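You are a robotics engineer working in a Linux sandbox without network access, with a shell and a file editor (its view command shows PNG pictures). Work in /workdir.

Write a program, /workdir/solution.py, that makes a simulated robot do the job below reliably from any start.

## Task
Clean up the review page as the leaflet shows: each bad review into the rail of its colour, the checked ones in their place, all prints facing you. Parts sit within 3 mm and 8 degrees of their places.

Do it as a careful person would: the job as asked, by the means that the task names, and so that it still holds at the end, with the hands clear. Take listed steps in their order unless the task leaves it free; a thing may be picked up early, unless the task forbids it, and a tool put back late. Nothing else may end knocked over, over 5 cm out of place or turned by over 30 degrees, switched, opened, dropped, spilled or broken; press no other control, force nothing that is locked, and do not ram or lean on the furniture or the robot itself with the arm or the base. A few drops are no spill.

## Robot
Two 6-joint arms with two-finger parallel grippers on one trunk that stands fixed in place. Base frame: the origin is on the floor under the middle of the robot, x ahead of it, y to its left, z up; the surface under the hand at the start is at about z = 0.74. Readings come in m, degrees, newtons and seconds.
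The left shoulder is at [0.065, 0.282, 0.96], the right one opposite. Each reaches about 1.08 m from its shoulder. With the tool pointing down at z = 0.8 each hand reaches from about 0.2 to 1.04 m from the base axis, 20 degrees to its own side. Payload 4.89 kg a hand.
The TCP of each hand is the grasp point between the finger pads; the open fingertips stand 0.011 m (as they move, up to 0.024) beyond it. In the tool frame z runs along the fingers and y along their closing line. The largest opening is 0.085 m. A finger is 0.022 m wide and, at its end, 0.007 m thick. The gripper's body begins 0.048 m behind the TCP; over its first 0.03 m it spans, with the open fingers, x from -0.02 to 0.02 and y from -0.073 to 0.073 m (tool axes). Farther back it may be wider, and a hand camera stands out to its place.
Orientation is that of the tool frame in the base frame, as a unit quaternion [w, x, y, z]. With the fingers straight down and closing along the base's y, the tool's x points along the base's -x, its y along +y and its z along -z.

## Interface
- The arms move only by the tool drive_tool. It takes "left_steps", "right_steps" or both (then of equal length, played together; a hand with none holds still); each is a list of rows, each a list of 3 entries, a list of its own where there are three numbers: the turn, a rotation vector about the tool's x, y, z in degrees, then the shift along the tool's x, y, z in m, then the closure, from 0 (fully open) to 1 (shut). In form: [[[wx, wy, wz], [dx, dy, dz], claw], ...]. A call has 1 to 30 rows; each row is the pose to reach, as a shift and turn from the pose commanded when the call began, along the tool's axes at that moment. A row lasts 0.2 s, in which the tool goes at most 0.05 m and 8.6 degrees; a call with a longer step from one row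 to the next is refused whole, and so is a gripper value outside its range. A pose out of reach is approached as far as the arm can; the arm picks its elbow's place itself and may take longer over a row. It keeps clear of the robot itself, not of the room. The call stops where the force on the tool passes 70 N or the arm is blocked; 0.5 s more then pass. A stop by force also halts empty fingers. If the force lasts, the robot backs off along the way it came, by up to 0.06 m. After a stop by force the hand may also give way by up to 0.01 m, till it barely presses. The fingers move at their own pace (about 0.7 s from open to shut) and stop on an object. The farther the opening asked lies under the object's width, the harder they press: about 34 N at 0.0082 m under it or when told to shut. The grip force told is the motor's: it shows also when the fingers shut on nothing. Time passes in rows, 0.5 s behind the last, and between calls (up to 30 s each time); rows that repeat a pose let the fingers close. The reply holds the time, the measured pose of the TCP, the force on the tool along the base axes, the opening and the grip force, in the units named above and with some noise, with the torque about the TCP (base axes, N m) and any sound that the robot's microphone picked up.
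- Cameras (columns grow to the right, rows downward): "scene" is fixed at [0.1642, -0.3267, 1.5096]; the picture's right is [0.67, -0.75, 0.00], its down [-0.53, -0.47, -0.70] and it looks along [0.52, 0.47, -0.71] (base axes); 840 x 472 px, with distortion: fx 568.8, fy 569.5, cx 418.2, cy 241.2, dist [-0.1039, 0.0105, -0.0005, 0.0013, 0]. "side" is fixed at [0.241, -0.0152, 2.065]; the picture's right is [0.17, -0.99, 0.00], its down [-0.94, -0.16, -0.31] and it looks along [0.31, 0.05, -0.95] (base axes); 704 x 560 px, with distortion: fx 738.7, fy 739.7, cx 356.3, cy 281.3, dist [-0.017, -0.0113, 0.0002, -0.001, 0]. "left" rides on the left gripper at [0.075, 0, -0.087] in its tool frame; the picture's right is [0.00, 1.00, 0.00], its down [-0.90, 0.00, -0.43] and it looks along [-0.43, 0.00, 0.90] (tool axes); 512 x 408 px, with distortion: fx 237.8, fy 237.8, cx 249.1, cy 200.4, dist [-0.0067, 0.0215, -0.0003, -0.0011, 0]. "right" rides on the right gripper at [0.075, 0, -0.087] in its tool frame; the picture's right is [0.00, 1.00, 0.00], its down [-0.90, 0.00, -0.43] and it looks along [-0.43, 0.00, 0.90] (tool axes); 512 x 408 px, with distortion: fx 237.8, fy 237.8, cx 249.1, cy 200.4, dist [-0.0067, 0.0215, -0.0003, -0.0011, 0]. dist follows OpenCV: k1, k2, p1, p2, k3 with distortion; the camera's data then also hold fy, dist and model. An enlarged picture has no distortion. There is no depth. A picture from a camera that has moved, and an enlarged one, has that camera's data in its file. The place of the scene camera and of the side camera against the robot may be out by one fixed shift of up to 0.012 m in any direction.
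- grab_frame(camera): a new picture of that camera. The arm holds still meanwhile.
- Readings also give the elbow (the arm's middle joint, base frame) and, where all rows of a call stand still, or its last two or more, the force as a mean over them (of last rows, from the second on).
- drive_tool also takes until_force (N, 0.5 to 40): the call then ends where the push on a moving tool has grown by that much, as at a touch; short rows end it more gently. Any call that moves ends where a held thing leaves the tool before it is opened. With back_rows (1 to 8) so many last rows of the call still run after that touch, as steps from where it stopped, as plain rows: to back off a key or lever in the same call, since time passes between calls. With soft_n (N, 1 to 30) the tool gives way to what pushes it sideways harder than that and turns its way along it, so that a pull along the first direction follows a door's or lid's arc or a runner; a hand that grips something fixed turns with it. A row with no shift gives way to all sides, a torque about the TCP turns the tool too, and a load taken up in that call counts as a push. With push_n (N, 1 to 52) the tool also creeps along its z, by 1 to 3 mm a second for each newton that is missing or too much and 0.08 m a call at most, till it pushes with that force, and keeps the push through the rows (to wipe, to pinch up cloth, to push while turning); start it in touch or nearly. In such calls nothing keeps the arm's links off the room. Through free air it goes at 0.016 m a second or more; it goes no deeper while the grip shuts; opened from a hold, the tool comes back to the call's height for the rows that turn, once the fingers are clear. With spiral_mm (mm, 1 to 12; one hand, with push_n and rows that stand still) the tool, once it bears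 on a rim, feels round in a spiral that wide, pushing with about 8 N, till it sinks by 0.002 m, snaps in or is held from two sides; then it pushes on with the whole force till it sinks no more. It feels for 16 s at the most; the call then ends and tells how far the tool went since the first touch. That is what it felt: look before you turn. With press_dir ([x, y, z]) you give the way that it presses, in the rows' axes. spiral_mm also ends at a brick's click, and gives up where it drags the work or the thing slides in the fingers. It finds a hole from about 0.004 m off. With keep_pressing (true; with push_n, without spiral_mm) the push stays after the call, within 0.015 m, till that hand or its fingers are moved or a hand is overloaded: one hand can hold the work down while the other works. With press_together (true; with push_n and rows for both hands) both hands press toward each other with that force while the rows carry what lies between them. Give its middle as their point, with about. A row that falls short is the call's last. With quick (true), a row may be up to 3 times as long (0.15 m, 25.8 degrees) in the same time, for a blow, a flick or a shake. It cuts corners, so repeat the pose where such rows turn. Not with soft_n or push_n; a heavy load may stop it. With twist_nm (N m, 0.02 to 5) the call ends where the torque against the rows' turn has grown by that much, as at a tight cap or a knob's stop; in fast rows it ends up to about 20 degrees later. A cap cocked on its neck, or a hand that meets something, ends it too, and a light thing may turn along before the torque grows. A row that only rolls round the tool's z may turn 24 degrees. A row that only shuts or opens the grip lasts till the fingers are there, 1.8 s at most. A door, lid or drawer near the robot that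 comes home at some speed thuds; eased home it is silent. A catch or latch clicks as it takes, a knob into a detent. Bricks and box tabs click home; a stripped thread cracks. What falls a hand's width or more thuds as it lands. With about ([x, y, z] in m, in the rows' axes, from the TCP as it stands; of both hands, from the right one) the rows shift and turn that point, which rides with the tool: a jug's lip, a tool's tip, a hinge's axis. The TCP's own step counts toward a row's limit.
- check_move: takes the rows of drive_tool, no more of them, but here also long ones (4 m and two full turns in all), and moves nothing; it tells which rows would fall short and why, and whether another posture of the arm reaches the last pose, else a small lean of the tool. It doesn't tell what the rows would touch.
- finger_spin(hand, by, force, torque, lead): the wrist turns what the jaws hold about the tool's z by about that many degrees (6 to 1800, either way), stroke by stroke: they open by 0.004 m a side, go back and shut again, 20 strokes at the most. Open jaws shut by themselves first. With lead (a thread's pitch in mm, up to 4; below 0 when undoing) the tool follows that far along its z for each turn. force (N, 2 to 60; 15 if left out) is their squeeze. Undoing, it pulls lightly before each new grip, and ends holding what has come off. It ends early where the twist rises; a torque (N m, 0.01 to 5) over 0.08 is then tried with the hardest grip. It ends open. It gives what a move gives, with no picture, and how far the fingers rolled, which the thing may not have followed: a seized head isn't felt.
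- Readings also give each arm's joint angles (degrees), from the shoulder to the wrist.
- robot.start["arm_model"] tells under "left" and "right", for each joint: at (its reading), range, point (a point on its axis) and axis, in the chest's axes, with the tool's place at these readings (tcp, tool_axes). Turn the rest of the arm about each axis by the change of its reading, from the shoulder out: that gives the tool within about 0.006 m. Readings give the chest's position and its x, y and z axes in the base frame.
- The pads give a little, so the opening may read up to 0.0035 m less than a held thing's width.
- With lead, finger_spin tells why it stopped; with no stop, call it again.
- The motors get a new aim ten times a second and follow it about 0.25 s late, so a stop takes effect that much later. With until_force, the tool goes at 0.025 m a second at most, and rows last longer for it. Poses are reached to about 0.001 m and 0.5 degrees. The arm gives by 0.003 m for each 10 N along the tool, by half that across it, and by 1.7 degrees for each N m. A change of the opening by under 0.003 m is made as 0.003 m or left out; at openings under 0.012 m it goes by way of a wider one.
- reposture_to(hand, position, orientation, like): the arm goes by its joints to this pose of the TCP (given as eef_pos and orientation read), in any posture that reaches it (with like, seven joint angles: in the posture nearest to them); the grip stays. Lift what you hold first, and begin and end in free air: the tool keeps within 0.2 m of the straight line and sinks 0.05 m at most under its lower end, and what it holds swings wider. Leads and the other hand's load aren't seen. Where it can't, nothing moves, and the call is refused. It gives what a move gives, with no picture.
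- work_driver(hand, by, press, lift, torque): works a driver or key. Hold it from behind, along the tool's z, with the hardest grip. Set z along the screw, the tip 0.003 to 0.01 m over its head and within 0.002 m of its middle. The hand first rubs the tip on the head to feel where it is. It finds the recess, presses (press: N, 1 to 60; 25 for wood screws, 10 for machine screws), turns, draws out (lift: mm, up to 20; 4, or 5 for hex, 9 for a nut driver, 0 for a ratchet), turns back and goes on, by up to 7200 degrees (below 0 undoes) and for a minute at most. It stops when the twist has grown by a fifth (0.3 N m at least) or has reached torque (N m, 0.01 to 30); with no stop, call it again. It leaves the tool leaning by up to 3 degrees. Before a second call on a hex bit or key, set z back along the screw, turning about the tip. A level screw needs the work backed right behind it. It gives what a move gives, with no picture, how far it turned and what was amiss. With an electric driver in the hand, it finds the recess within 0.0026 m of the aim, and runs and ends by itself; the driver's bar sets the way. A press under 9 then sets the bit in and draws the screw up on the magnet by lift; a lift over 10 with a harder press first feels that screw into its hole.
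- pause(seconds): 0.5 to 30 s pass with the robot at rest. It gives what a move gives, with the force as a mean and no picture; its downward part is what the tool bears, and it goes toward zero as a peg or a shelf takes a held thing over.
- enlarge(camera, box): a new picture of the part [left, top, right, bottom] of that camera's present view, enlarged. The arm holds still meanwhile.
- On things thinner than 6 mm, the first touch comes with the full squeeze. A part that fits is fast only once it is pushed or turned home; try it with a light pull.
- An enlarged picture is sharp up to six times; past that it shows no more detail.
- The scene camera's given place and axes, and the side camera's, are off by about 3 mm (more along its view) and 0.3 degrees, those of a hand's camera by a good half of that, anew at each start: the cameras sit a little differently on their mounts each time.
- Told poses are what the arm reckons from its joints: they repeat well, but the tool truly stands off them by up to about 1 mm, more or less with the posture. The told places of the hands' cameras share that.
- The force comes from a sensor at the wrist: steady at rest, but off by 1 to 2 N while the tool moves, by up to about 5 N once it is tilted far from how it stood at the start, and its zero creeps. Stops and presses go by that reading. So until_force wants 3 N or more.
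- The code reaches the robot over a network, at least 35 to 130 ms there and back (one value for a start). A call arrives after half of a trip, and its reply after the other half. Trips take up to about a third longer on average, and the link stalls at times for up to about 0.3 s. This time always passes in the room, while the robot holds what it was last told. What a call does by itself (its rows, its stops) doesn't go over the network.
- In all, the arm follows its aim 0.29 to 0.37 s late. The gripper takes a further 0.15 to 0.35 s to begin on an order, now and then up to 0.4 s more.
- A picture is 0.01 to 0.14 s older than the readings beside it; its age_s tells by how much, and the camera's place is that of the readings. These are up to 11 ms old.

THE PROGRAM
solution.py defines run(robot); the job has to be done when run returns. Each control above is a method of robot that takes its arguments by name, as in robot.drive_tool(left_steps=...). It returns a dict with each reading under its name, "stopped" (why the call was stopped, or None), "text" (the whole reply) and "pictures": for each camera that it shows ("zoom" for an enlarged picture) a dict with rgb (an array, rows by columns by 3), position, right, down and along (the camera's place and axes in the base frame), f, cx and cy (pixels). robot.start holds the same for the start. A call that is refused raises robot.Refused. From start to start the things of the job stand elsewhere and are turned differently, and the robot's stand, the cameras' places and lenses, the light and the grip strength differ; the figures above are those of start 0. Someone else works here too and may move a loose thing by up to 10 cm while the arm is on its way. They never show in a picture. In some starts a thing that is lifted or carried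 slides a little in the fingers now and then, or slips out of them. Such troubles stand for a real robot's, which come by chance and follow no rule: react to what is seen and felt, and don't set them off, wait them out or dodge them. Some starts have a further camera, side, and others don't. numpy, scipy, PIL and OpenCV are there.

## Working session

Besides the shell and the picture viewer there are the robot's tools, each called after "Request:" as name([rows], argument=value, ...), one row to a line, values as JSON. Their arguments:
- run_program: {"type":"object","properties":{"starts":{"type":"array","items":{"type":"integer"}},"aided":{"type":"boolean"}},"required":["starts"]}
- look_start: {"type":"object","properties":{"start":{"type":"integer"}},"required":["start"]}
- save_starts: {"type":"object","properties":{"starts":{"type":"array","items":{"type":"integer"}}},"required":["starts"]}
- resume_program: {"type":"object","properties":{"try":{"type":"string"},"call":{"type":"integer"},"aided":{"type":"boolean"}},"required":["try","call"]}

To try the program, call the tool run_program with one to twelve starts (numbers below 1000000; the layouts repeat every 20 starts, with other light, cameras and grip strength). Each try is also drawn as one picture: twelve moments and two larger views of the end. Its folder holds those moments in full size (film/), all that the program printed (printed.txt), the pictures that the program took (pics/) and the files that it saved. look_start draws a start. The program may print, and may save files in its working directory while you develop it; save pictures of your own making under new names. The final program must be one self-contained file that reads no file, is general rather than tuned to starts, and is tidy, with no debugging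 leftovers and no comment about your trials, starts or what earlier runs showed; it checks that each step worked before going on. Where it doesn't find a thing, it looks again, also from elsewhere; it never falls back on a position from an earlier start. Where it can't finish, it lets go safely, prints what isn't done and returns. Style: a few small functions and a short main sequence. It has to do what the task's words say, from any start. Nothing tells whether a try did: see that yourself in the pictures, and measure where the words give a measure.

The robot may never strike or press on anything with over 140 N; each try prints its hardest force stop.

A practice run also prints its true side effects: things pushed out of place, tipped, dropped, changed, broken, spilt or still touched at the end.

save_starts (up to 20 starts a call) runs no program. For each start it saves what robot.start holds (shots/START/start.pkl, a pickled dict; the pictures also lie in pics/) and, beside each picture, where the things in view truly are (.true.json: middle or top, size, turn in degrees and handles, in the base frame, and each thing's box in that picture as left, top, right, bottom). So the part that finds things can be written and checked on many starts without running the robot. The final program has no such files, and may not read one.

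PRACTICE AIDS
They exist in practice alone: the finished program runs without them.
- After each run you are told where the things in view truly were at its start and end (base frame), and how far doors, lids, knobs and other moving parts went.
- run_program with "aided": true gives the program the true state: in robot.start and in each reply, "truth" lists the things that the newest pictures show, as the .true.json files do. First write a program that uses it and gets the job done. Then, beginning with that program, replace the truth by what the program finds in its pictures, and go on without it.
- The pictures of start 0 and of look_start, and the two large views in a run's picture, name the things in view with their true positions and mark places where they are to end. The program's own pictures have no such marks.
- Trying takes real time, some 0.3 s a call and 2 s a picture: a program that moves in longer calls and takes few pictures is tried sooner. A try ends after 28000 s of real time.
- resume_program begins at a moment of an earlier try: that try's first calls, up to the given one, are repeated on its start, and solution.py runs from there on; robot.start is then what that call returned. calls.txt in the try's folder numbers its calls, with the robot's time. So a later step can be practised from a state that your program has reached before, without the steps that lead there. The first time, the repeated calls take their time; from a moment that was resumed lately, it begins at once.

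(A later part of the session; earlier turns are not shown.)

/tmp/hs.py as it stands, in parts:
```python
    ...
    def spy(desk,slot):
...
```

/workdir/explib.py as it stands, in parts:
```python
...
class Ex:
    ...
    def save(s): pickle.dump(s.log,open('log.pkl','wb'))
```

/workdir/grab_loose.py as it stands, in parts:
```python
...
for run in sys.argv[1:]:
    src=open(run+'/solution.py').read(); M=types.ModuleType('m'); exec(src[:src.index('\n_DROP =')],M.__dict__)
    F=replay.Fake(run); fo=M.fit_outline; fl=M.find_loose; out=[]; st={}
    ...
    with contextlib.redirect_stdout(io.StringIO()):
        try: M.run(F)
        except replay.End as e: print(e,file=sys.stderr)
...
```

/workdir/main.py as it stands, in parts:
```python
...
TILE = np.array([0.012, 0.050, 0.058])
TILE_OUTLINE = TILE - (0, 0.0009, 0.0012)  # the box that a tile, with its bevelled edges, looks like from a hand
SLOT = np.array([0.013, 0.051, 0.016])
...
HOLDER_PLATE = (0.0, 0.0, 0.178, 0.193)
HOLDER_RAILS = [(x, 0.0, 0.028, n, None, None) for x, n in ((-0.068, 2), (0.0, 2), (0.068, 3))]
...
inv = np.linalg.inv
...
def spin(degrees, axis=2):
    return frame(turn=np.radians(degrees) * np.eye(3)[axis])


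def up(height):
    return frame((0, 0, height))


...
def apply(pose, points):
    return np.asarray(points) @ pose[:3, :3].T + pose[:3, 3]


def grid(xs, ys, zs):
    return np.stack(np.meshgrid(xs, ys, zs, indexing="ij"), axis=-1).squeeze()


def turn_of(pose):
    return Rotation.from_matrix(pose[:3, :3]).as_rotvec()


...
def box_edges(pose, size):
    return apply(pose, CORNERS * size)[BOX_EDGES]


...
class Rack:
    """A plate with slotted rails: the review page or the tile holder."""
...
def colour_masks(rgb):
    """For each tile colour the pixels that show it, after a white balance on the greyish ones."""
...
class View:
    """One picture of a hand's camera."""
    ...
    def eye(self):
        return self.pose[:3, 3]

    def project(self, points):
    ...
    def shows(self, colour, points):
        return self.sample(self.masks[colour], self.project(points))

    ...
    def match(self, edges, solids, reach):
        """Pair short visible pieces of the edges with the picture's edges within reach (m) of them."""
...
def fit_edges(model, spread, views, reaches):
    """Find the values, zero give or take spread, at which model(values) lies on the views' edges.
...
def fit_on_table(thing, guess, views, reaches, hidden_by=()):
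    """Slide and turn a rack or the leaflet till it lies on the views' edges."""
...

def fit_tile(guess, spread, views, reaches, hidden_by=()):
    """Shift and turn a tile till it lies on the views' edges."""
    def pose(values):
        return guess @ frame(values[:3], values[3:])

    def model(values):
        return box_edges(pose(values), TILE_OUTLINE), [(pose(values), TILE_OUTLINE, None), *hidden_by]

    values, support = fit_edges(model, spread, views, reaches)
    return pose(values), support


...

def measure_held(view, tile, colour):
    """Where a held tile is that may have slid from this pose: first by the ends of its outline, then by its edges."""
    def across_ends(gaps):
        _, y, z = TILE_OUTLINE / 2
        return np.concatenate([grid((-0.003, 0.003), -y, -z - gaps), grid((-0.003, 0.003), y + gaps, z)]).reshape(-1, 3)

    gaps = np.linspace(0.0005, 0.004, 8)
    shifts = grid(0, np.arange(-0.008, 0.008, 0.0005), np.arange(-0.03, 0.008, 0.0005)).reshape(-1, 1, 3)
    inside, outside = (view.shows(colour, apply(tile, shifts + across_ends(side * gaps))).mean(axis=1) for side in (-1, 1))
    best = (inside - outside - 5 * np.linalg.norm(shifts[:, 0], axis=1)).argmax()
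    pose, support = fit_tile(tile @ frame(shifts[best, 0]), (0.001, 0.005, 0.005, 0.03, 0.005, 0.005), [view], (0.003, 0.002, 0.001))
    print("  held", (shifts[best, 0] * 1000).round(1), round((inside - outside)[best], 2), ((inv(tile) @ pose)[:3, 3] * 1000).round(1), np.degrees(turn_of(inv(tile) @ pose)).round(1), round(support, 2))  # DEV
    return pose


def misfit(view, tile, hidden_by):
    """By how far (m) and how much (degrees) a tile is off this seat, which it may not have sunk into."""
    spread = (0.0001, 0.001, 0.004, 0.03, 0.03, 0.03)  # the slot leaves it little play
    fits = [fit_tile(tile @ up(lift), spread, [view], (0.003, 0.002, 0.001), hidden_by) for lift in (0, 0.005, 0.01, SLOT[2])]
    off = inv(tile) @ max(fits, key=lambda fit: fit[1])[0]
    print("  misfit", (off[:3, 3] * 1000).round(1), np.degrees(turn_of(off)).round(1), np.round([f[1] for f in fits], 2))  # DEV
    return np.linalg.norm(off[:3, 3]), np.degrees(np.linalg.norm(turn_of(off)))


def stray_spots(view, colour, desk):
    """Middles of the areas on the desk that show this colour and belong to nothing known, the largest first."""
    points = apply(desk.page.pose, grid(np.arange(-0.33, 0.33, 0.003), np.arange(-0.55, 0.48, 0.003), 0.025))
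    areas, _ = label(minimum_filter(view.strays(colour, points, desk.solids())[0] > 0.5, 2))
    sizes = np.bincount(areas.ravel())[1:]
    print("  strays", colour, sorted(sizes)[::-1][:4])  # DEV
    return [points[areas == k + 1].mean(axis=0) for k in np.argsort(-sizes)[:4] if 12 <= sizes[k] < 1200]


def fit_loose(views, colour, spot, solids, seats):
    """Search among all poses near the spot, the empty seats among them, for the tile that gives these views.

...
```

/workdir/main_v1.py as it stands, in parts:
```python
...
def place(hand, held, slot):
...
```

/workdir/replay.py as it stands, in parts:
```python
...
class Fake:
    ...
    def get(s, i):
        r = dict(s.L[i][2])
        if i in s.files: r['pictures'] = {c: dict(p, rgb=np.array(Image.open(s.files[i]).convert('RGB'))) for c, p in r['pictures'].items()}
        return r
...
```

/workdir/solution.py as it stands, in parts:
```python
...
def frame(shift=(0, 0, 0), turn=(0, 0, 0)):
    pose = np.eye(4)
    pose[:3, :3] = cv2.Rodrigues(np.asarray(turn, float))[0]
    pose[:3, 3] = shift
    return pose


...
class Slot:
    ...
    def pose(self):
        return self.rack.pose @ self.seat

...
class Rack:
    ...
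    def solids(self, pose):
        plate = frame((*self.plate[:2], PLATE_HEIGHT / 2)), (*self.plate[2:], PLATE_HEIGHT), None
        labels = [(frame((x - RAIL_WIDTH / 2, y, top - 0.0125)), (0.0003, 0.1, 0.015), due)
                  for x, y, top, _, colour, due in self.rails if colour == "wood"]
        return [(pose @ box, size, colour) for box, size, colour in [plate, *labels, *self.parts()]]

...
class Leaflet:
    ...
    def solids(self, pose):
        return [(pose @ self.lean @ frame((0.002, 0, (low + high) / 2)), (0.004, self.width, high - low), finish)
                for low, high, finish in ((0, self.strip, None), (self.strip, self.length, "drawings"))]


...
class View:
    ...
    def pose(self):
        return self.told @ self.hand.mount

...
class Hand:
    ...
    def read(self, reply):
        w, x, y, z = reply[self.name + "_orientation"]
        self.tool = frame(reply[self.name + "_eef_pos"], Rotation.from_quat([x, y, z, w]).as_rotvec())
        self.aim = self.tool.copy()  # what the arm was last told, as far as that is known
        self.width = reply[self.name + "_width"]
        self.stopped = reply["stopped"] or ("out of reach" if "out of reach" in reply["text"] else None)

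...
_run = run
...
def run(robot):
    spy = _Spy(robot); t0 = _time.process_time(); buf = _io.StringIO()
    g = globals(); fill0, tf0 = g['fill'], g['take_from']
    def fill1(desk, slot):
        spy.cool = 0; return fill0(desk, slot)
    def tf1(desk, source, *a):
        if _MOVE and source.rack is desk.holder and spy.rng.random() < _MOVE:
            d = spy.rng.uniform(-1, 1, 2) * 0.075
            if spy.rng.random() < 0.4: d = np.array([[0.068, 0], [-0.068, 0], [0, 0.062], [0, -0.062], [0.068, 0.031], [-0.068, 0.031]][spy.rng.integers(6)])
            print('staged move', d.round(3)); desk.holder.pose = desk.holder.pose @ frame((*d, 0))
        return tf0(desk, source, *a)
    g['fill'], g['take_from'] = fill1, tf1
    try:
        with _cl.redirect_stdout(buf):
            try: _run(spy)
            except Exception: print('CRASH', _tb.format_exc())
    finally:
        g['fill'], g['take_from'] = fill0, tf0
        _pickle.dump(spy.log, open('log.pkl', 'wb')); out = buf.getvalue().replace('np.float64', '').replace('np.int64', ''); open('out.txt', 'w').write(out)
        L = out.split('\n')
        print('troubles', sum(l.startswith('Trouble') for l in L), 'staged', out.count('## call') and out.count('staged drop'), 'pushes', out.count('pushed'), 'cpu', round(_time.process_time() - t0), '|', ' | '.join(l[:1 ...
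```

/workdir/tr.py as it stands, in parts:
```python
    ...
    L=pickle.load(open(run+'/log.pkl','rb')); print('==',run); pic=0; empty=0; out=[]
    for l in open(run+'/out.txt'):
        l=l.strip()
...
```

View /tmp/a.png

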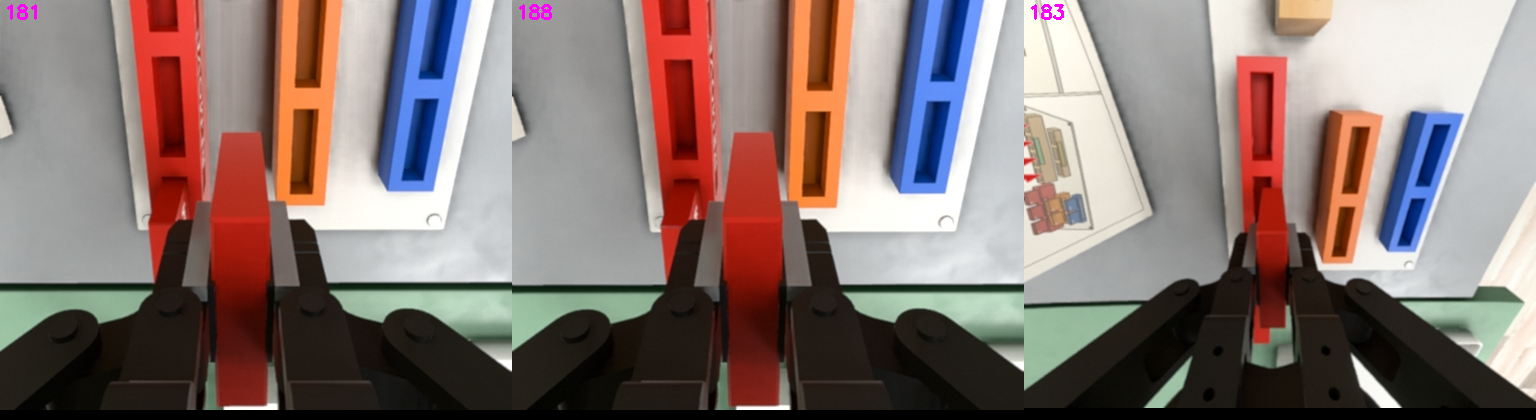

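```bash
cd /workdir && cat > grab_all.py <<'EOF'
"""Replay runs with their own code; keep the views of the seat checks, held tiles and holder visits."""
import replay, pickle, sys, io, contextlib, copy, numpy as np, types, os
os.makedirs('sets',exist_ok=True)
def pack(v): return dict(gripper=v.gripper,told=v.pose,focal=v.focal,centre=v.centre,distortion=v.distortion,rgb=v.rgb.astype(np.float16))
for run in sys.argv[1:]:
    src=open(run+'/solution.py').read(); M=types.ModuleType('m'); exec(src[:src.index('\n_DROP =')],M.__dict__)
    F=replay.Fake(run); out=dict(seat=[],held=[],holder=[]); st={}
    def truth(p):
        T=[t for t in F.L[F.i][2].get('truth',[]) if t['name'].endswith('tile')]
        return min(T,key=lambda t:np.linalg.norm(p-t['centre']),default=None)
    rs,mh,rl,cs=M.read_slot,M.measure_held,M.relocate,M.check_seated
    def read_slot(desk,slot):
        due=slot.colour; v=rs(desk,slot)
        if due!='unread':
            c=slot.colour; slot.colour=None
            out['seat'].append(dict(run=run,i=F.i,view=pack(v),tile=slot.pose,solids=desk.solids(),colour=slot.due,truth=truth(slot.pose[:3,3]))); slot.colour=c
        return v
    def measure_held(view,tile,colour):
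        p=mh(view,tile,colour); out['held'].append(dict(run=run,i=F.i,view=pack(view),tile=tile,colour=colour,got=p,truth=truth(tile[:3,3]))); return p
    def relocate(rack,view,*a):
        r=rl(rack,view,*a)
        if rack.name=='holder' and r: out['holder'].append(dict(run=run,i=F.i,view=pack(view),pose=rack.pose,colours=[s.colour for s in rack.slots]))
        return r
    M.read_slot,M.measure_held,M.relocate=read_slot,measure_held,relocate
    # the same staged moves as in the run
    exec(src[src.index('\n_DROP ='):].replace("_pickle.dump(spy.log, open('log.pkl', 'wb'));","").replace("open('out.txt', 'w').write(out)","pass").replace("except Exception: print('CRASH', _tb.format_exc())","except ZeroDivisionError: pass"),M.__dict__)
    M._DROP=0; moves=iter([]) 
    lines=open(run+'/out.txt').read().split('\n')
    staged={}; pic=0
    for l in lines:
        if l.strip().startswith('pic'): pic=int(l.split()[1])
        if l.startswith('staged move'): staged[pic]=np.array(l[l.index('[')+1:l.index(']')].split(),float)
    tf=M.take_from
    def take_from(desk,source,*a):
        k=max(j for j in F.files if j<=F.i)
        if k in staged: desk.holder.pose=desk.holder.pose@M.frame((*staged.pop(k),0))
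        return tf(desk,source,*a)
    M.take_from=take_from
    with contextlib.redirect_stdout(io.StringIO()):
        try: M._run(F)
        except replay.End as e: print(e,file=sys.stderr)
    pickle.dump(out,open('sets/'+os.path.basename(run)+'.pkl','wb')); print(run,{k:len(v) for k,v in out.items()},flush=True)
EOF
export OMP_NUM_THREADS=1 OPENBLAS_NUM_THREADS=1
(python grab_all.py runs/016_start101 runs/016_start104 runs/016_start122 runs/015_start116 runs/015_start119 > /tmp/g1.txt 2>&1 &) ; timeout 560 python grab_all.py runs/016_start123 runs/016_start126 runs/016_start128 runs/015_start107 runs/015_start112; cat /tmp/g1.txt
```

```text
Traceback (most recent call last):
  File "/workdir/grab_all.py", line 26, in <module>
    exec(src[src.index('\n_DROP ='):].replace("_pickle.dump(spy.log, open('log.pkl', 'wb'));","").replace("open('out.txt', 'w').write(out)","pass").replace("except Exception: print('CRASH', _tb.format_exc())","except ZeroDivisionError: pass"),M.__dict__)
    ~~~~^^^^^^^^^^^^^^^^^^^^^^^^^^^^^^^^^^^^^^^^^^^^^^^^^^^^^^^^^^^^^^^^^^^^^^^^^^^^^^^^^^^^^^^^^^^^^^^^^^^^^^^^^^^^^^^^^^^^^^^^^^^^^^^^^^^^^^^^^^^^^^^^^^^^^^^^^^^^^^^^^^^^^^^^^^^^^^^^^^^^^^^^^^^^^^^^^^^^^^^^^^^^^^^^^^^^^^^^^^^^^^^^^^^^^^^^^^^^^^^^^^^^^^
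  File "<string>", line 58
    out = buf.getvalue().replace('np.float64', '').replace('np.int64', ''); pass
IndentationError: unexpected indentTraceback (most recent call last):
  File "/workdir/grab_all.py", line 26, in <module>
    exec(src[src.index('\n_DROP ='):].replace("_pickle.dump(spy.log, open('log.pkl', 'wb'));","").replace("open('out.txt', 'w').write(out)","pass").replace("except Exception: print('CRASH', _tb.format_exc())","except ZeroDivisionError: pass"),M.__dict__)
    ~~~~^^^^^^^^^^^^^^^^^^^^^^^^^^^^^^^^^^^^^^^^^^^^^^^^^^^^^^^^^^^^^^^^^^^^^^^^^^^^^^^^^^^^^^^^^^^^^^^^^^^^^^^^^^^^^^^^^^^^^^^^^^^^^^^^^^^^^^^^^^^^^^^^^^^^^^^^^^^^^^^^^^^^^^^^^^^^^^^^^^^^^^^^^^^^^^^^^^^^^^^^^^^^^^^^^^^^^^^^^^^^^^^^^^^^^^^^^^^^^^^^^^^^^^
  File "<string>", line 58
    out = buf.getvalue().replace('np.float64', '').replace('np.int64', ''); pass
IndentationError: unexpected indent
```

```bash
cd /workdir && python - <<'EOF'
s=open('grab_all.py').read()
a=s.index("    exec(src[src.index('\\n_DROP ='):]"); b=s.index("    lines=open")
s=s[:a]+s[b:]
s=s.replace("M._run(F)","M.run(F)")
open('grab_all.py','w').write(s)
EOF
export OMP_NUM_THREADS=1 OPENBLAS_NUM_THREADS=1
(python grab_all.py runs/016_start101 runs/016_start104 runs/016_start122 runs/015_start116 runs/015_start119 > /tmp/g1.txt 2>&1 &) ; timeout 560 python grab_all.py runs/016_start123 runs/016_start126 runs/016_start128 runs/015_start107 runs/015_start112; cat /tmp/g1.txt
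```

```text
runs/016_start123 {'seat': 14, 'held': 17, 'holder': 14}
runs/016_start126 {'seat': 12, 'held': 16, 'holder': 14}
runs/016_start128 {'seat': 13, 'held': 17, 'holder': 14}
runs/015_start107 {'seat': 12, 'held': 14, 'holder': 14}
runs/015_start112 {'seat': 14, 'held': 16, 'holder': 14}
runs/016_start101 {'seat': 14, 'held': 17, 'holder': 14}
runs/016_start104 {'seat': 14, 'held': 15, 'holder': 14}
```

```bash
cd /workdir && sleep 120; cat /tmp/g1.txt; cat > sets.py <<'EOF'
import pickle, glob, numpy as np, main
class H: mount=np.eye(4)
def view(d):
    v=main.View.__new__(main.View); v.__dict__.update(d); v.hand=H; v.rgb=v.rgb.astype(np.float32); v.masks=main.colour_masks(v.rgb); return v
def load(kind):
    for f in sorted(glob.glob('sets/*.pkl')):
        for d in pickle.load(open(f,'rb'))[kind]:
            d['view']=view(d['view']); yield d
EOF
cat > t_seat.py <<'EOF'
import sets, main, numpy as np
from main import *
def sit(view,seat,solids):
    edges=box_edges(np.eye(4),TILE_OUTLINE)
    edges=edges[[not ((e[:,0]<0).all() and (e[:,2]>0).all()) for e in edges]]
    def pose(v): return seat@frame(v[:3],v[3:])
    def model(v): return apply(pose(v),edges),[(pose(v),TILE_OUTLINE,None),*solids]
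    v,s=fit_edges(model,(0.0001,0.001,0.004,0.03,0.03,0.03),[view],(0.003,0.002,0.001))
    return s,np.linalg.norm(v[:3])*1000,np.degrees(np.linalg.norm(v[3:]))
R=[];W={}
for d in sets.load('seat'):
    t=d['truth']; off=np.linalg.norm(t['centre']-d['tile'][:3,3])*1000
    s=sit(d['view'],d['tile'],d['solids'])
    if off>4 or s[0]<0.9 or s[1]>2: print(d['run'],d['i'],d['colour'],round(off,1),t['tilt'],np.round(s,2))
    if off<4:
        R.append(s)
        for name,m in dict(l5=up(-0.005),l8=up(-0.008),l13=up(-0.013),l16=frame((0.002,0,-0.016)),l16y=frame((0,0.003,-0.016)),r10=up(-0.003)@spin(10,0),r25=up(-0.007)@spin(25,0),t10=up(-0.01)@spin(10,1)).items():
            W.setdefault(name,[]).append(sit(d['view'],d['tile']@m,d['solids']))
R=np.array(R); print(len(R),R.min(0).round(2),np.median(R,0).round(2),R.max(0).round(2))
for k,v in W.items():
    v=np.array(v); ok=(v[:,1]<3)&(v[:,2]<8); print(k,'within limits',ok.sum(),'max support there',np.sort(v[ok,0])[::-1][:4].round(2))
EOF
python t_seat.py
```

```text
runs/016_start101 {'seat': 14, 'held': 17, 'holder': 14}
runs/016_start104 {'seat': 14, 'held': 15, 'holder': 14}
runs/016_start122 {'seat': 12, 'held': 20, 'holder': 14}
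runs/015_start107 102 red 1.6 0 [0.65 0.53 0.42]
runs/015_start107 123 red 1.6 0 [0.67 0.4  0.37]
runs/015_start107 144 red 1.7 0 [0.65 0.66 0.42]
runs/015_start107 165 orange 1.8 0 [0.58 0.68 0.45]
runs/015_start107 186 orange 1.8 0 [0.79 1.07 0.37]
runs/015_start107 207 blue 1.9 0 [0.68 0.49 0.27]
runs/015_start107 249 green 1.6 0 [0.67 0.86 0.42]
runs/015_start107 335 green 1.4 0 [0.65 0.44 0.44]
runs/015_start107 380 yellow 1.5 0 [0.67 0.89 0.34]
runs/015_start107 480 yellow 1.3 0 [0.72 0.88 0.45]
runs/015_start112 254 red 1.0 0 [0.65 0.64 0.44]
runs/015_start112 296 orange 0.9 0 [0.72 1.05 0.35]
runs/015_start112 347 orange 0.8 0 [0.7  0.93 0.5 ]
runs/015_start112 478 blue 1.2 0 [0.67 0.63 0.32]
runs/015_start112 499 green 0.9 0 [0.89 1.39 1.16]
runs/015_start112 569 green 0.9 0 [0.67 0.45 0.44]
runs/015_start112 590 green 1.0 0 [0.68 0.19 0.32]
runs/015_start112 663 green 0.8 0 [0.65 0.27 0.61]
runs/015_start112 811 yellow 0.7 0 [0.75 0.83 0.5 ]
runs/016_start101 106 red 2.1 0 [0.67 0.64 0.25]
runs/016_start101 127 red 1.9 0 [0.65 0.59 0.41]
runs/016_start101 148 red 1.7 0 [0.65 1.03 0.39]
runs/016_start101 169 orange 1.8 0 [0.63 0.7  0.38]
runs/016_start101 292 orange 2.1 0 [0.65 0.83 0.55]
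runs/016_start101 313 blue 2.4 0 [0.67 0.82 0.31]
runs/016_start101 341 blue 2.1 0 [0.65 0.93 0.47]
runs/016_start101 362 green 1.8 0 [0.6  0.99 0.46]
runs/016_start101 432 green 1.8 0 [0.68 1.   0.31]
runs/016_start101 453 green 8.9 40 [0.56 1.78 0.7 ]
runs/016_start101 530 green 1.7 0 [0.67 0.37 0.42]
runs/016_start101 557 yellow 2.2 0 [0.68 0.73 0.23]
runs/016_start101 739 yellow 2.2 0 [0.63 0.32 0.33]
runs/016_start101 766 yellow 2.1 0 [0.68 0.95 0.24]
runs/016_start104 106 red 1.3 0 [0.65 0.37 0.42]
runs/016_start104 127 red 1.3 0 [0.68 0.83 0.41]
runs/016_start104 197 red 1.3 0 [0.68 0.56 0.32]
runs/016_start104 218 orange 1.3 0 [0.63 1.14 0.42]
runs/016_start104 263 orange 1.4 0 [0.63 0.67 0.33]
runs/016_start104 284 blue 1.4 0 [0.67 1.12 0.44]
runs/016_start104 305 blue 1.3 0 [0.65 0.95 0.4 ]
runs/016_start104 326 green 1.3 0 [0.7  1.08 0.57]
runs/016_start104 353 green 1.3 0 [0.67 0.52 0.29]
runs/016_start104 513 yellow 2.6 0 [0.68 0.89 0.25]
runs/016_start104 589 yellow 2.5 0 [0.65 1.16 0.34]
runs/016_start104 691 yellow 2.5 0 [0.65 0.94 0.32]
runs/016_start122 159 red 1.2 0 [0.65 0.52 0.46]
runs/016_start122 228 red 1.2 0 [0.65 0.9  0.35]
runs/016_start122 249 red 1.2 0 [0.78 1.15 0.54]
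runs/016_start122 270 orange 1.4 0 [0.67 0.98 0.34]
runs/016_start122 291 orange 1.2 0 [0.68 1.21 0.24]
runs/016_start122 360 blue 1.4 0 [0.67 0.97 0.31]
runs/016_start122 381 blue 1.4 0 [0.65 0.82 0.47]
runs/016_start122 486 green 1.3 0 [0.68 0.55 0.32]
runs/016_start122 617 green 1.1 0 [0.67 0.96 0.33]
runs/016_start122 654 green 1.1 0 [0.67 0.75 0.46]
runs/016_start122 751 green 1.0 0 [0.68 0.95 0.32]
runs/016_start122 1067 yellow 1.1 0 [0.65 1.44 0.37]
runs/016_start123 105 red 1.0 0 [0.68 0.54 0.42]
runs/016_start123 126 red 1.2 0 [0.72 0.59 0.49]
runs/016_start123 147 red 0.5 0 [0.65 0.22 0.53]
runs/016_start123 271 orange 1.1 0 [0.65 0.71 0.47]
runs/016_start123 292 orange 1.2 0 [0.65 1.   0.43]
runs/016_start123 321 blue 0.7 0 [0.67 1.12 0.35]
runs/016_start123 373 blue 0.7 0 [0.65 1.04 0.58]
runs/016_start123 402 green 1.4 0 [0.67 0.6  0.46]
runs/016_start123 427 green 1.6 0 [0.65 1.39 0.48]
runs/016_start123 454 green 1.4 0 [0.65 0.89 0.49]
runs/016_start123 476 green 1.5 0 [0.67 0.98 0.36]
runs/016_start123 514 yellow 1.5 0 [0.67 0.96 0.27]
runs/016_start123 566 yellow 1.4 0 [0.68 0.73 0.24]
runs/016_start126 105 red 1.1 0 [0.67 0.52 0.4 ]
runs/016_start126 126 red 1.2 0 [0.63 0.4  0.5 ]
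runs/016_start126 154 red 1.2 0 [0.63 0.06 0.54]
runs/016_start126 283 orange 1.1 0 [0.89 1.07 0.58]
runs/016_start126 416 green 0.9 0 [0.79 0.87 0.37]
runs/016_start126 437 green 0.9 0 [0.78 1.11 1.05]
runs/016_start126 464 green 0.9 0 [0.89 2.74 1.21]
runs/016_start126 488 green 1.0 0 [0.79 2.71 0.92]
runs/016_start126 515 yellow 1.0 0 [0.89 0.91 0.48]
runs/016_start126 537 yellow 1.3 0 [0.67 0.74 0.28]
runs/016_start128 135 red 1.1 0 [0.65 0.21 0.47]
runs/016_start128 156 red 1.7 0 [0.67 0.57 0.38]
runs/016_start128 304 red 1.8 0 [0.58 0.54 0.5 ]
runs/016_start128 325 orange 1.7 0 [0.75 0.66 0.53]
runs/016_start128 346 orange 1.7 0 [0.65 0.51 0.4 ]
runs/016_start128 374 blue 1.8 0 [0.67 0.49 0.45]
runs/016_start128 422 green 1.8 0 [0.79 0.67 0.38]
runs/016_start128 475 green 2.0 0 [0.67 0.26 0.4 ]
runs/016_start128 616 yellow 1.7 0 [0.68 0.14 0.33]
runs/016_start128 742 yellow 1.2 0 [0.68 0.66 0.37]
104 [0.58 0.06 0.23] [0.67 0.83 0.42] [1.   2.74 1.21]
l5 within limits 0 max support there []
l8 within limits 22 max support there [0.81 0.69 0.67 0.67]
l13 within limits 104 max support there [0.86 0.86 0.8  0.8 ]
l16 within limits 104 max support there [0.73 0.73 0.73 0.71]
l16y within limits 14 max support there [0.69 0.56 0.5  0.46]
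r10 within limits 99 max support there [0.41 0.36 0.33 0.32]
r25 within limits 102 max support there [0.54 0.52 0.48 0.44]
t10 within limits 17 max support there [0.64 0.64 0.6  0.6 ]
```

```bash
cd /workdir && cat > /tmp/d.py <<'EOF'
import sets, main, numpy as np, cv2
from main import *
from PIL import Image
ims=[]
for k,d in enumerate(sets.load('seat')):
    if k%19: continue
    v=d['view']; t=d['tile']; im=v.rgb.clip(0,255).astype(np.uint8).copy()
    edges=box_edges(t,TILE_OUTLINE)
    i,part,target,normal,w=v.match(edges,[(t,TILE_OUTLINE,None),*d['solids']],0.001)
    P=v.project(edges[i,0]+part[:,None]*(edges[i,1]-edges[i,0]))
    for p,q,ww in zip(P,target,w):
        cv2.circle(im,tuple(np.round(p).astype(int).tolist()),3,(255,0,255) if ww==0 else (0,255,255),1)
    ims.append(cv2.resize(im,(512,408)))
    if len(ims)==6: break
Image.fromarray(np.vstack([np.hstack(ims[:3]),np.hstack(ims[3:6])])).save('/tmp/a.png')
EOF
PYTHONPATH=. python /tmp/d.py; cat /tmp/g1.txt
```

```text
runs/016_start101 {'seat': 14, 'held': 17, 'holder': 14}
runs/016_start104 {'seat': 14, 'held': 15, 'holder': 14}
runs/016_start122 {'seat': 12, 'held': 20, 'holder': 14}Traceback (most recent call last):
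  File "/tmp/d.py", line 1, in <module>
    import sets, main, numpy as np, cv2
  File "/workdir/sets.py", line 1, in <module>
    import pickle, glob, numpy as np, main
  File "/workdir/main.py", line 4, in <module>
    import cv2
ModuleNotFoundError: No module named 'cv2'
```

View /tmp/a.png

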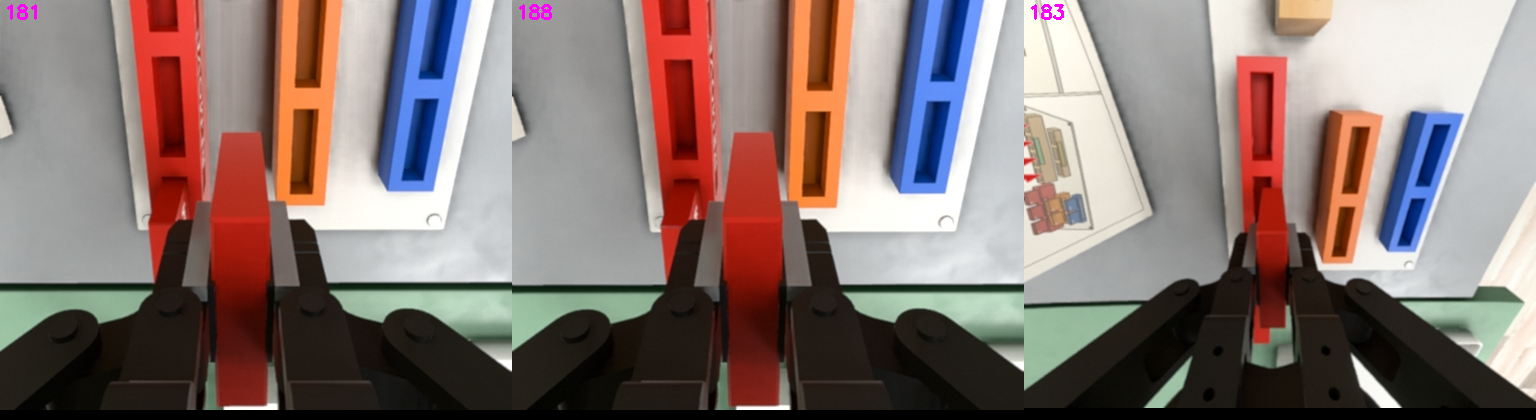

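```bash
cd /workdir && cp /tmp/d.py d_tmp.py && python d_tmp.py; cat /tmp/g1.txt
```

```text
runs/016_start101 {'seat': 14, 'held': 17, 'holder': 14}
runs/016_start104 {'seat': 14, 'held': 15, 'holder': 14}
runs/016_start122 {'seat': 12, 'held': 20, 'holder': 14}
```

View /tmp/a.png

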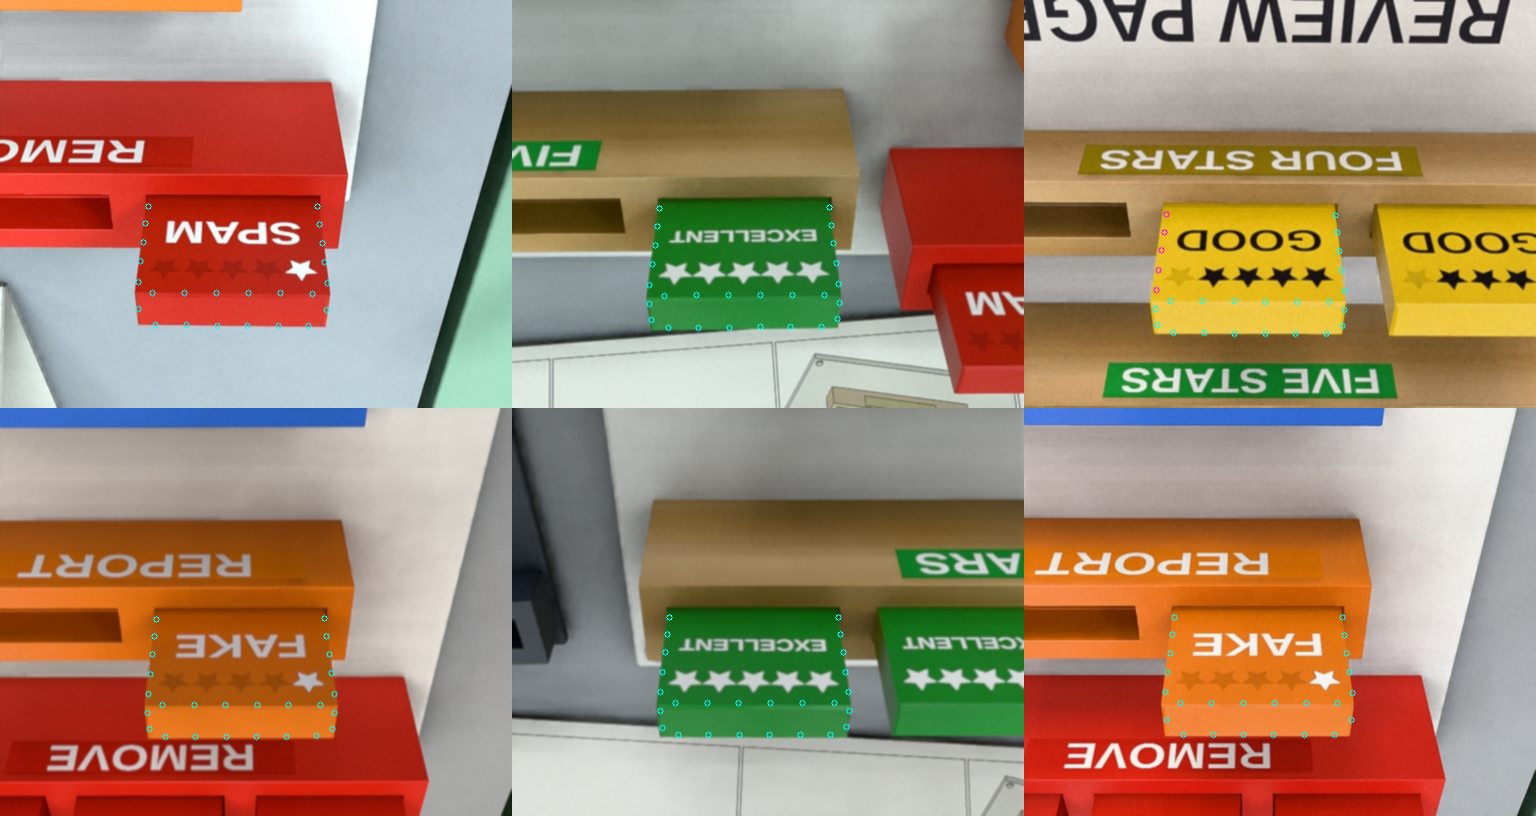

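```bash
cd /workdir && cat > t_seat.py <<'EOF'
import sets, main, numpy as np, sys
from main import *
D=list(sets.load('seat'))
for size in (TILE, TILE+(0,0.0004,0)):
  main.TILE_OUTLINE=size
  def sit(view,seat,solids):
    p,s=fit_tile(seat,(0.0001,0.001,0.004,0.03,0.03,0.03),[view],(0.003,0.002,0.001),solids); off=inv(seat)@p
    return s,np.linalg.norm(off[:3,3])*1000,np.degrees(np.linalg.norm(turn_of(off)))
  R=[];W={}
  for d in D:
    t=d['truth']; off=np.linalg.norm(t['centre']-d['tile'][:3,3])*1000
    s=sit(d['view'],d['tile'],d['solids'])
    if off>4 or s[0]<0.85 or s[1]>2: print(d['run'],d['i'],d['colour'],round(off,1),t['tilt'],np.round(s,2))
    if off<4:
        R.append(s)
        for name,m in dict(l5=up(-0.005),l8=up(-0.008),l13=up(-0.013),l16=frame((0.002,0,-0.016)),l16y=frame((0,0.003,-0.016)),r10=up(-0.003)@spin(10,0),r25=up(-0.007)@spin(25,0),t10=up(-0.01)@spin(10,1)).items():
            W.setdefault(name,[]).append(sit(d['view'],d['tile']@m,d['solids']))
  R=np.array(R); print(len(R),R.min(0).round(2),np.median(R,0).round(2),R.max(0).round(2))
  for k,v in W.items():
    v=np.array(v); ok=(v[:,1]<3)&(v[:,2]<8); print(k,'within limits',ok.sum(),'max support there',np.sort(v[ok,0])[::-1][:4].round(2))
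EOF
python t_seat.py; cat /tmp/g1.txt
```

```text
runs/016_start101 453 green 8.9 40 [0.68 2.3  0.77]
117 [0.92 0.03 0.07] [1.   0.38 0.39] [1.   1.08 0.9 ]
l5 within limits 85 max support there [0.71 0.7  0.7  0.7 ]
l8 within limits 117 max support there [0.73 0.71 0.7  0.7 ]
l13 within limits 117 max support there [0.95 0.95 0.95 0.91]
l16 within limits 117 max support there [0.9 0.9 0.9 0.9]
l16y within limits 30 max support there [0.9  0.71 0.71 0.7 ]
r10 within limits 116 max support there [0.4  0.39 0.39 0.36]
r25 within limits 117 max support there [0.59 0.55 0.55 0.54]
t10 within limits 30 max support there [0.85 0.81 0.75 0.71]
runs/015_start116 199 red 1.6 0 [0.79 0.46 0.18]
runs/015_start116 363 blue 2.0 0 [0.81 0.09 0.21]
runs/015_start116 384 blue 2.0 0 [0.84 0.56 0.17]
runs/016_start101 453 green 8.9 40 [0.61 2.29 0.73]
117 [0.79 0.02 0.02] [1.   0.39 0.36] [1.   1.16 1.06]
l5 within limits 69 max support there [0.73 0.7  0.7  0.7 ]
l8 within limits 117 max support there [0.73 0.73 0.73 0.73]
l13 within limits 117 max support there [1.   1.   0.95 0.95]
l16 within limits 117 max support there [0.91 0.91 0.91 0.91]
l16y within limits 26 max support there [0.7  0.65 0.62 0.62]
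r10 within limits 116 max support there [0.43 0.39 0.38 0.37]
r25 within limits 117 max support there [0.61 0.57 0.54 0.52]
t10 within limits 20 max support there [0.9  0.85 0.82 0.8 ]
runs/016_start101 {'seat': 14, 'held': 17, 'holder': 14}
runs/016_start104 {'seat': 14, 'held': 15, 'holder': 14}
runs/016_start122 {'seat': 12, 'held': 20, 'holder': 14}
runs/015_start116 {'seat': 13, 'held': 16, 'holder': 14}
```

```bash
cd /workdir && cp main.py main_v3.py && python - <<'EOF'
s=open('main.py').read()
def rep(a,b,n=1):
    global s
    assert s.count(a)==n,(a,s.count(a)); s=s.replace(a,b)
rep('''TILE_OUTLINE = TILE - (0, 0.0009, 0.0012)  # the box that a tile, with its bevelled edges, looks like from a hand''',
    '''EDGE_ON = TILE - (0, 0.0009, 0.0012)  # the box that a tile, with its bevelled corners, looks like between the fingers''')
rep('''def fit_tile(guess, spread, views, reaches, hidden_by=()):''','''def fit_tile(guess, spread, views, reaches, hidden_by=(), size=TILE):''')
rep('''box_edges(pose(values), TILE_OUTLINE), [(pose(values), TILE_OUTLINE, None), *hidden_by]''','''box_edges(pose(values), size), [(pose(values), size, None), *hidden_by]''')
a=s.index('def measure_held'); b=s.index('def stray_spots')
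s=s[:a]+'''def measure_held(view, tile, colour):
    """Where a held tile is that may have slid from this pose: first by the ends of its outline, then by its edges."""
    def across_ends(gaps):
        _, y, z = EDGE_ON / 2
        return np.concatenate([grid((-0.003, 0.003), -y, -z - gaps), grid((-0.003, 0.003), y + gaps, z)]).reshape(-1, 3)

    gaps, fits = np.linspace(0.0005, 0.004, 8), []
    shifts = grid(0, np.arange(-0.02, 0.02, 0.0005), np.arange(-0.038, 0.02, 0.0005)).reshape(-1, 1, 3)
    for roll in (0, -5, 5, -10, 10):
        guess = tile @ spin(roll, axis=0)
        inside, outside = (view.shows(colour, apply(guess, shifts + across_ends(side * gaps))).mean(axis=1) for side in (-1, 1))
        guess = guess @ frame(shifts[(inside - outside - 5 * np.linalg.norm(shifts[:, 0], axis=1)).argmax(), 0])
        fits.append(fit_tile(guess, (0.001, 0.005, 0.005, 0.03, 0.005, 0.005), [view], (0.003, 0.002, 0.001), size=EDGE_ON))
        print("  held", roll, round((inside - outside).max(), 2), ((inv(tile) @ fits[-1][0])[:3, 3] * 1000).round(1), np.degrees(turn_of(inv(tile) @ fits[-1][0])).round(1), round(fits[-1][1], 2))  # DEV
        if fits[-1][1] > 0.8:
            break
    return max(fits, key=lambda fit: fit[1])[0]


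def is_near(tile, seat):
    """Whether a tile is within 3 mm and 8 degrees of this place."""
    off = inv(seat) @ tile
    return np.linalg.norm(off[:3, 3]) < 0.003 and np.linalg.norm(turn_of(off)) < np.radians(8)


def sits_down(view, seat, hidden_by):
    """Whether the edges of a tile show it sunk into this seat, not askew or standing on the rim."""
    spread = (0.0001, 0.001, 0.004, 0.03, 0.03, 0.03)  # the slot leaves it little play
    fits = [fit_tile(seat @ up(lift), spread, [view], (0.003, 0.002, 0.001), hidden_by) for lift in (0, 0.005, 0.01, SLOT[2])]
    tile, support = max(fits, key=lambda fit: fit[1])
    print("  misfit", ((inv(seat) @ tile)[:3, 3] * 1000).round(1), np.degrees(turn_of(inv(seat) @ tile)).round(1), np.round([f[1] for f in fits], 2))  # DEV
    return support > 0.8 and is_near(tile, seat)


'''+s[b:]
open('main.py','w').write(s)
EOF
cat > t_seat.py <<'EOF'
import sets, main, numpy as np, sys, io, contextlib
from main import *
D=list(sets.load('seat')); W={}; ok=0
for d in D:
    t=d['truth']; off=np.linalg.norm(t['centre']-d['tile'][:3,3])*1000
    with contextlib.redirect_stdout(io.StringIO()) as b: r=sits_down(d['view'],d['tile'],d['solids'])
    ok+=r
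    if r!=(off<4) or not r: print(d['run'],d['i'],round(off,1),r,b.getvalue().strip())
    with contextlib.redirect_stdout(io.StringIO()):
        for name,m in dict(l5=up(-0.005),l13=up(-0.013),l16=frame((0.002,0,-0.016)),l16y=frame((0,0.003,-0.016)),t10=up(-0.01)@spin(10,1)).items():
            W[name]=W.get(name,0)+sits_down(d['view'],d['tile']@m,d['solids'])
print(len(D),ok,W)
EOF
cat > t_held2.py <<'EOF'
import sets, main, numpy as np, sys, io, contextlib, time
from main import *
D=list(sets.load('held')); t0=time.time(); E=[]
for d in D:
    with contextlib.redirect_stdout(io.StringIO()) as b: p=measure_held(d['view'],d['tile'],d['colour'])
    e=(p[:3,3]-d['truth']['centre'])*1000; ch=np.linalg.norm((p-d['got'])[:3,3])*1000
    if ch>0.3 or abs(e).max()>2.8 or b.getvalue().count('held')>1: print(d['run'],d['i'],e.round(1),round(ch,1),d['truth']['tilt'],'\n'+b.getvalue())
print(len(D),(time.time()-t0)/len(D))
EOF
export OMP_NUM_THREADS=1 OPENBLAS_NUM_THREADS=1; python t_seat.py & python t_held2.py; wait
```

```text
runs/015_start107 92 [-1.1 -0.5  0.2] 0.5 0 
  held 0 0.98 [-0.7 -0.4  1.7] [-0.4 -0.1  0. ] 1.0

runs/015_start116 181 [ 4.9  3.5 -1.5] 0.0 5 
  held 0 0.5 [-1.   4.3  0.4] [-0.2 -0.  -0. ] 0.32
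  held -5 0.49 [-0.6  5.9 -0.2] [-5. -0. -0.] 0.25
  held 5 0.5 [-0.3  1.1  3.8] [ 4.9  0.  -0. ] 0.27
  held -10 0.5 [-0.6  7.1 -0.4] [-10.  -0.  -0.] 0.2
  held 10 0.49 [-0.3 -1.6  6.1] [ 9.5  0.  -0. ] 0.25

runs/015_start116 188 [ 4.2  5.5 -1.7] 3.0 5 
  held 0 0.5 [-0.  -0.5  0.8] [-0.1 -0.   0. ] 0.28
  held -5 0.5 [0.3 1.1 0.3] [-4.9  0.   0. ] 0.25
  held 5 0.49 [-0.5 -2.4  2. ] [ 4.4 -0.  -0. ] 0.3
  held -10 0.5 [0.1 2.5 0. ] [-10.   0.   0.] 0.33
  held 10 0.49 [-0.1 -5.6  5.1] [ 9.3 -0.  -0. ] 0.28

runs/016_start101 443 [ 0.6 -1.4  0.3] 29.8 0 
  held 0 0.99 [  0.5 -12.2   0.8] [ 0.5 -0.1  0. ] 1.0

runs/016_start101 728 [ 0.7 -1.5 -0. ] 0.3 1 
  held 0 0.99 [-0.3  0.  -0.6] [ 1. -0.  0.] 1.0

runs/016_start122 1015 [  0.1   2.9 -19.7] 4.2 1 
  held 0 1.0 [-0.6 11.   0.1] [ 0.1 -0.1 -0. ] 0.38
  held -5 1.0 [-0.8 12.6 -0.2] [-5.1 -0.1 -0. ] 0.41
  held 5 1.0 [-0.3  8.4  2.2] [5. 0. 0.] 0.35
  held -10 0.99 [-0.5 13.6  0.4] [-10.9  -0.   -0. ] 0.37
  held 10 0.97 [0.3 3.5 3.9] [9.9 0.  0. ] 0.46

runs/016_start122 1022 [  0.2   0.  -27.6] 26.1 1 
  held 0 1.0 [-0.2  0.6 -9.2] [ 0. -0. -0.] 0.58
  held -5 1.0 [0.9 9.9 2.7] [-7.8  0.   0. ] 0.45
  held 5 0.99 [-0.8  9.4 -4.9] [ 5.3 -0.  -0. ] 0.42
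  held -10 1.0 [-1.2 15.3 -8.6] [-10.1   0.   -0. ] 0.3
  held 10 0.98 [-0.3  5.1 -0.5] [10.8  0.  -0. ] 0.46

runs/016_start122 1029 [  1.1  -9.  -24.4] 14.6 1 
  held 0 0.97 [  0.8  -9.2 -13.8] [-0.1 -0.1  0. ] 0.48
  held -5 0.98 [ -0.6  -7.  -15.2] [-5.3  0.1 -0. ] 0.41
  held 5 0.94 [ 0.9 -9.4 -9.5] [ 4.8 -0.   0. ] 0.56
  held -10 0.96 [ -0.3  -6.4 -12.8] [-10.2   0.   -0. ] 0.27
  held 10 0.9 [  1.  -11.2  -7.8] [10.3  0.1  0. ] 0.52

runs/016_start126 454 [-0.8 -0.2  0.3] 0.4 0 
  held 0 0.98 [-0.5 -0.5  0.8] [ 0.6 -0.1  0. ] 1.0

148 0.16709507317156405
runs/016_start101 453 8.9 False misfit [-0.   0.1 -2.3] [ 0.4 -0.3 -0.6] [0.68 0.38 0.58 0.53]
118 117 {'l5': np.int64(0), 'l13': np.int64(0), 'l16': np.int64(1), 'l16y': np.int64(0), 't10': np.int64(1)}
```

```bash
cd /workdir && cat > t_holder.py <<'EOF'
import sets, main, numpy as np, sys, io, contextlib, time
from main import *
D=list(sets.load('holder'))[::2]; W={}
for d in D:
    rack=Rack("holder",HOLDER_PLATE,HOLDER_RAILS)
    for s,c in zip(rack.slots,d['colours']): s.colour=c
    base=fit_on_table(rack,d['pose'],[d['view']],(0.004,0.002,0.001))[1]
    W.setdefault(0,[]).append((base,0))
    for dy in (6,-8,12,-20,30,-40,50,-62,70,-90):
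        p,s=fit_on_table(rack,d['pose']@frame((0,dy/1000,0)),[d['view']],(0.004,0.002,0.001))
        W.setdefault(dy,[]).append((s,np.linalg.norm((p-d['pose'])[:3,3])*1000))
for k,v in W.items():
    v=np.array(v); w=v[v[:,1]>3,0] if k else v[:,0]; print(k,len(w),np.percentile(w,[0,5,25,50,75,95,100]).round(2) if len(w) else '')
EOF
python t_holder.py
```

```text
0 70 [0.57 0.71 0.81 0.86 0.9  0.95 0.98]
6 68 [0.37 0.42 0.52 0.55 0.64 0.71 0.77]
-8 70 [0.33 0.38 0.48 0.53 0.59 0.65 0.88]
12 70 [0.34 0.41 0.5  0.54 0.58 0.62 0.64]
-20 70 [0.31 0.37 0.44 0.49 0.52 0.58 0.6 ]
30 70 [0.31 0.35 0.42 0.46 0.51 0.59 0.67]
-40 70 [0.25 0.34 0.39 0.42 0.46 0.52 0.56]
50 70 [0.3  0.36 0.4  0.44 0.49 0.59 0.68]
-62 70 [0.3  0.33 0.39 0.49 0.52 0.61 0.64]
70 70 [0.2  0.28 0.33 0.36 0.41 0.56 0.65]
-90 70 [0.22 0.26 0.29 0.32 0.34 0.4  0.44]
```

```bash
cd /workdir && grep -h -E "pushed|spiral \[" runs/01[3-6]*/out.txt | tr -d '[]' | awk '{printf "%s %d\n",$1,($NF<0?$NF-1:$NF)}' | sort -k1,1 -k2,2n | uniq -c | tr '\n' ';'; echo; grep -h stood runs/01[5-6]*/out.txt | tr -d '[]' | awk '{printf "%d\n",$4}' | sort -n | uniq -c | tr '\n' ';'; cat t_plan.py t_loose.py
```

```text
      1 pushed -4;      6 pushed -2;     22 pushed -1;     94 pushed 0;    105 pushed 1;      2 pushed 2;      1 pushed 3;      1 pushed 5;      1 pushed 7;      1 pushed 11;     12 pushed 12;     10 pushed 13;     17 pushed 14;     10 pushed 15;      4 pushed 16;      1 pushed 32;      1 pushed 33;      1 pushed 35;      1 pushed 37;      4 pushed 40;      1 pushed 42;      2 pushed 43;      1 pushed 44;      2 spiral -2;      1 spiral -1;      7 spiral 0;      1 spiral 22;      1 spiral 39;      2 spiral 40;      1 spiral 42;      2 spiral 44;
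      1 -5;      1 -1;     23 0;     34 1;     13 2;      5 3;      1 4;      1 5;      1 8;      1 22;      2 32;      1 33;      1 34;      1 35;import main,replay,sys,numpy as np,time
from main import *
F=replay.Fake('runs/014_start19'); rng=np.random.default_rng(int(sys.argv[1]))
d=Desk(F); d.page.pose=frame((0.65,0.059,0.74)); d.holder.pose=frame((0.5927,-0.2,0.74))@spin(-5); d.leaflet.pose=frame((0.79,0.03,0.74))@spin(-6)
def settle(S):
    """A crude rest: random tilt, lowered until it touches, then pushed downhill."""
    p=d.page.pose@frame((rng.uniform(-0.17,0.07),rng.uniform(-0.3,0.34),0.15))@frame(turn=Rotation.random(random_state=rng).as_rotvec())
    free=lambda q: clearance([(q,TILE,None)],S)>0
    if not free(p): return None
    for st in np.geomspace(0.006,0.0002,1500):
        q=frame(rng.normal(0,st,3)-(0,0,st))@p@frame(turn=rng.normal(0,st*30,3))
        if q[2,3]<p[2,3] and free(q): p=q
    return p
for n in range(int(sys.argv[2])):
    for s in d.slots: s.colour=('red' if rng.random()<0.55 else None)
    S=d.solids(); p=settle(S)
    if p is None: continue
    loc=inv(d.page.pose)@p; chain=[]; t=time.time(); tile=p
    for k in range(6):
        for skew in (0,12,28):
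            P=plans_for(d,[tile],d.page.slots[0],skew)
            if P: break
        if not P: chain.append('STUCK'); break
        cost,hold,goal=P[0]; tl,grip=hold[:2]
        if grip is GRIP: chain.append('in'); break
        chain.append(f'{cost:.0f}/w{hold[2]*1000:.0f}/t{tilt(tl@grip):.0f}/n{len(P)}'+(f'/s{skew}' if skew else '')); tile=goal
    print(loc[:3,3].round(3),'up',loc[2,:3].round(1),' '.join(chain),round(time.time()-t),flush=True)
import main,pickle,sys,numpy as np,time
from main import *
class H: mount=np.eye(4)
def load(f):
    for d in pickle.load(open(f,'rb')):
        V=[]
        for w in d['views']:
            v=View.__new__(View); v.__dict__.update(w); v.hand=H; v.rgb=v.rgb.astype(np.float32); v.masks={k:m.astype(np.float32) for k,m in v.masks.items()}; V.append(v)
        d['views']=V; yield d
if __name__=='__main__':
  for f in sys.argv[1:]:
    fake=0
    for d in load(f):
        if d['truth'] is None or np.linalg.norm(d['spot']-d['truth']['centre'])>0.09:
            fake+=1
            if fake>2: continue
        elif np.linalg.norm(d['truth']['centre'][0]-d['solids'][3][0][0,3]+0.09)<0.008: continue
        t=time.time(); tile,share,sup=fit_loose(d['views'],d['colour'],d['spot'],d['solids'],d['seats'])
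        print(d['run'][-3:],d['i'],d['colour'],d['truth'] and ((tile[:3,3]-d['truth']['centre'])*1000).round(1),round(share,2),round(sup,2),round(time.time()-t),flush=True)
```

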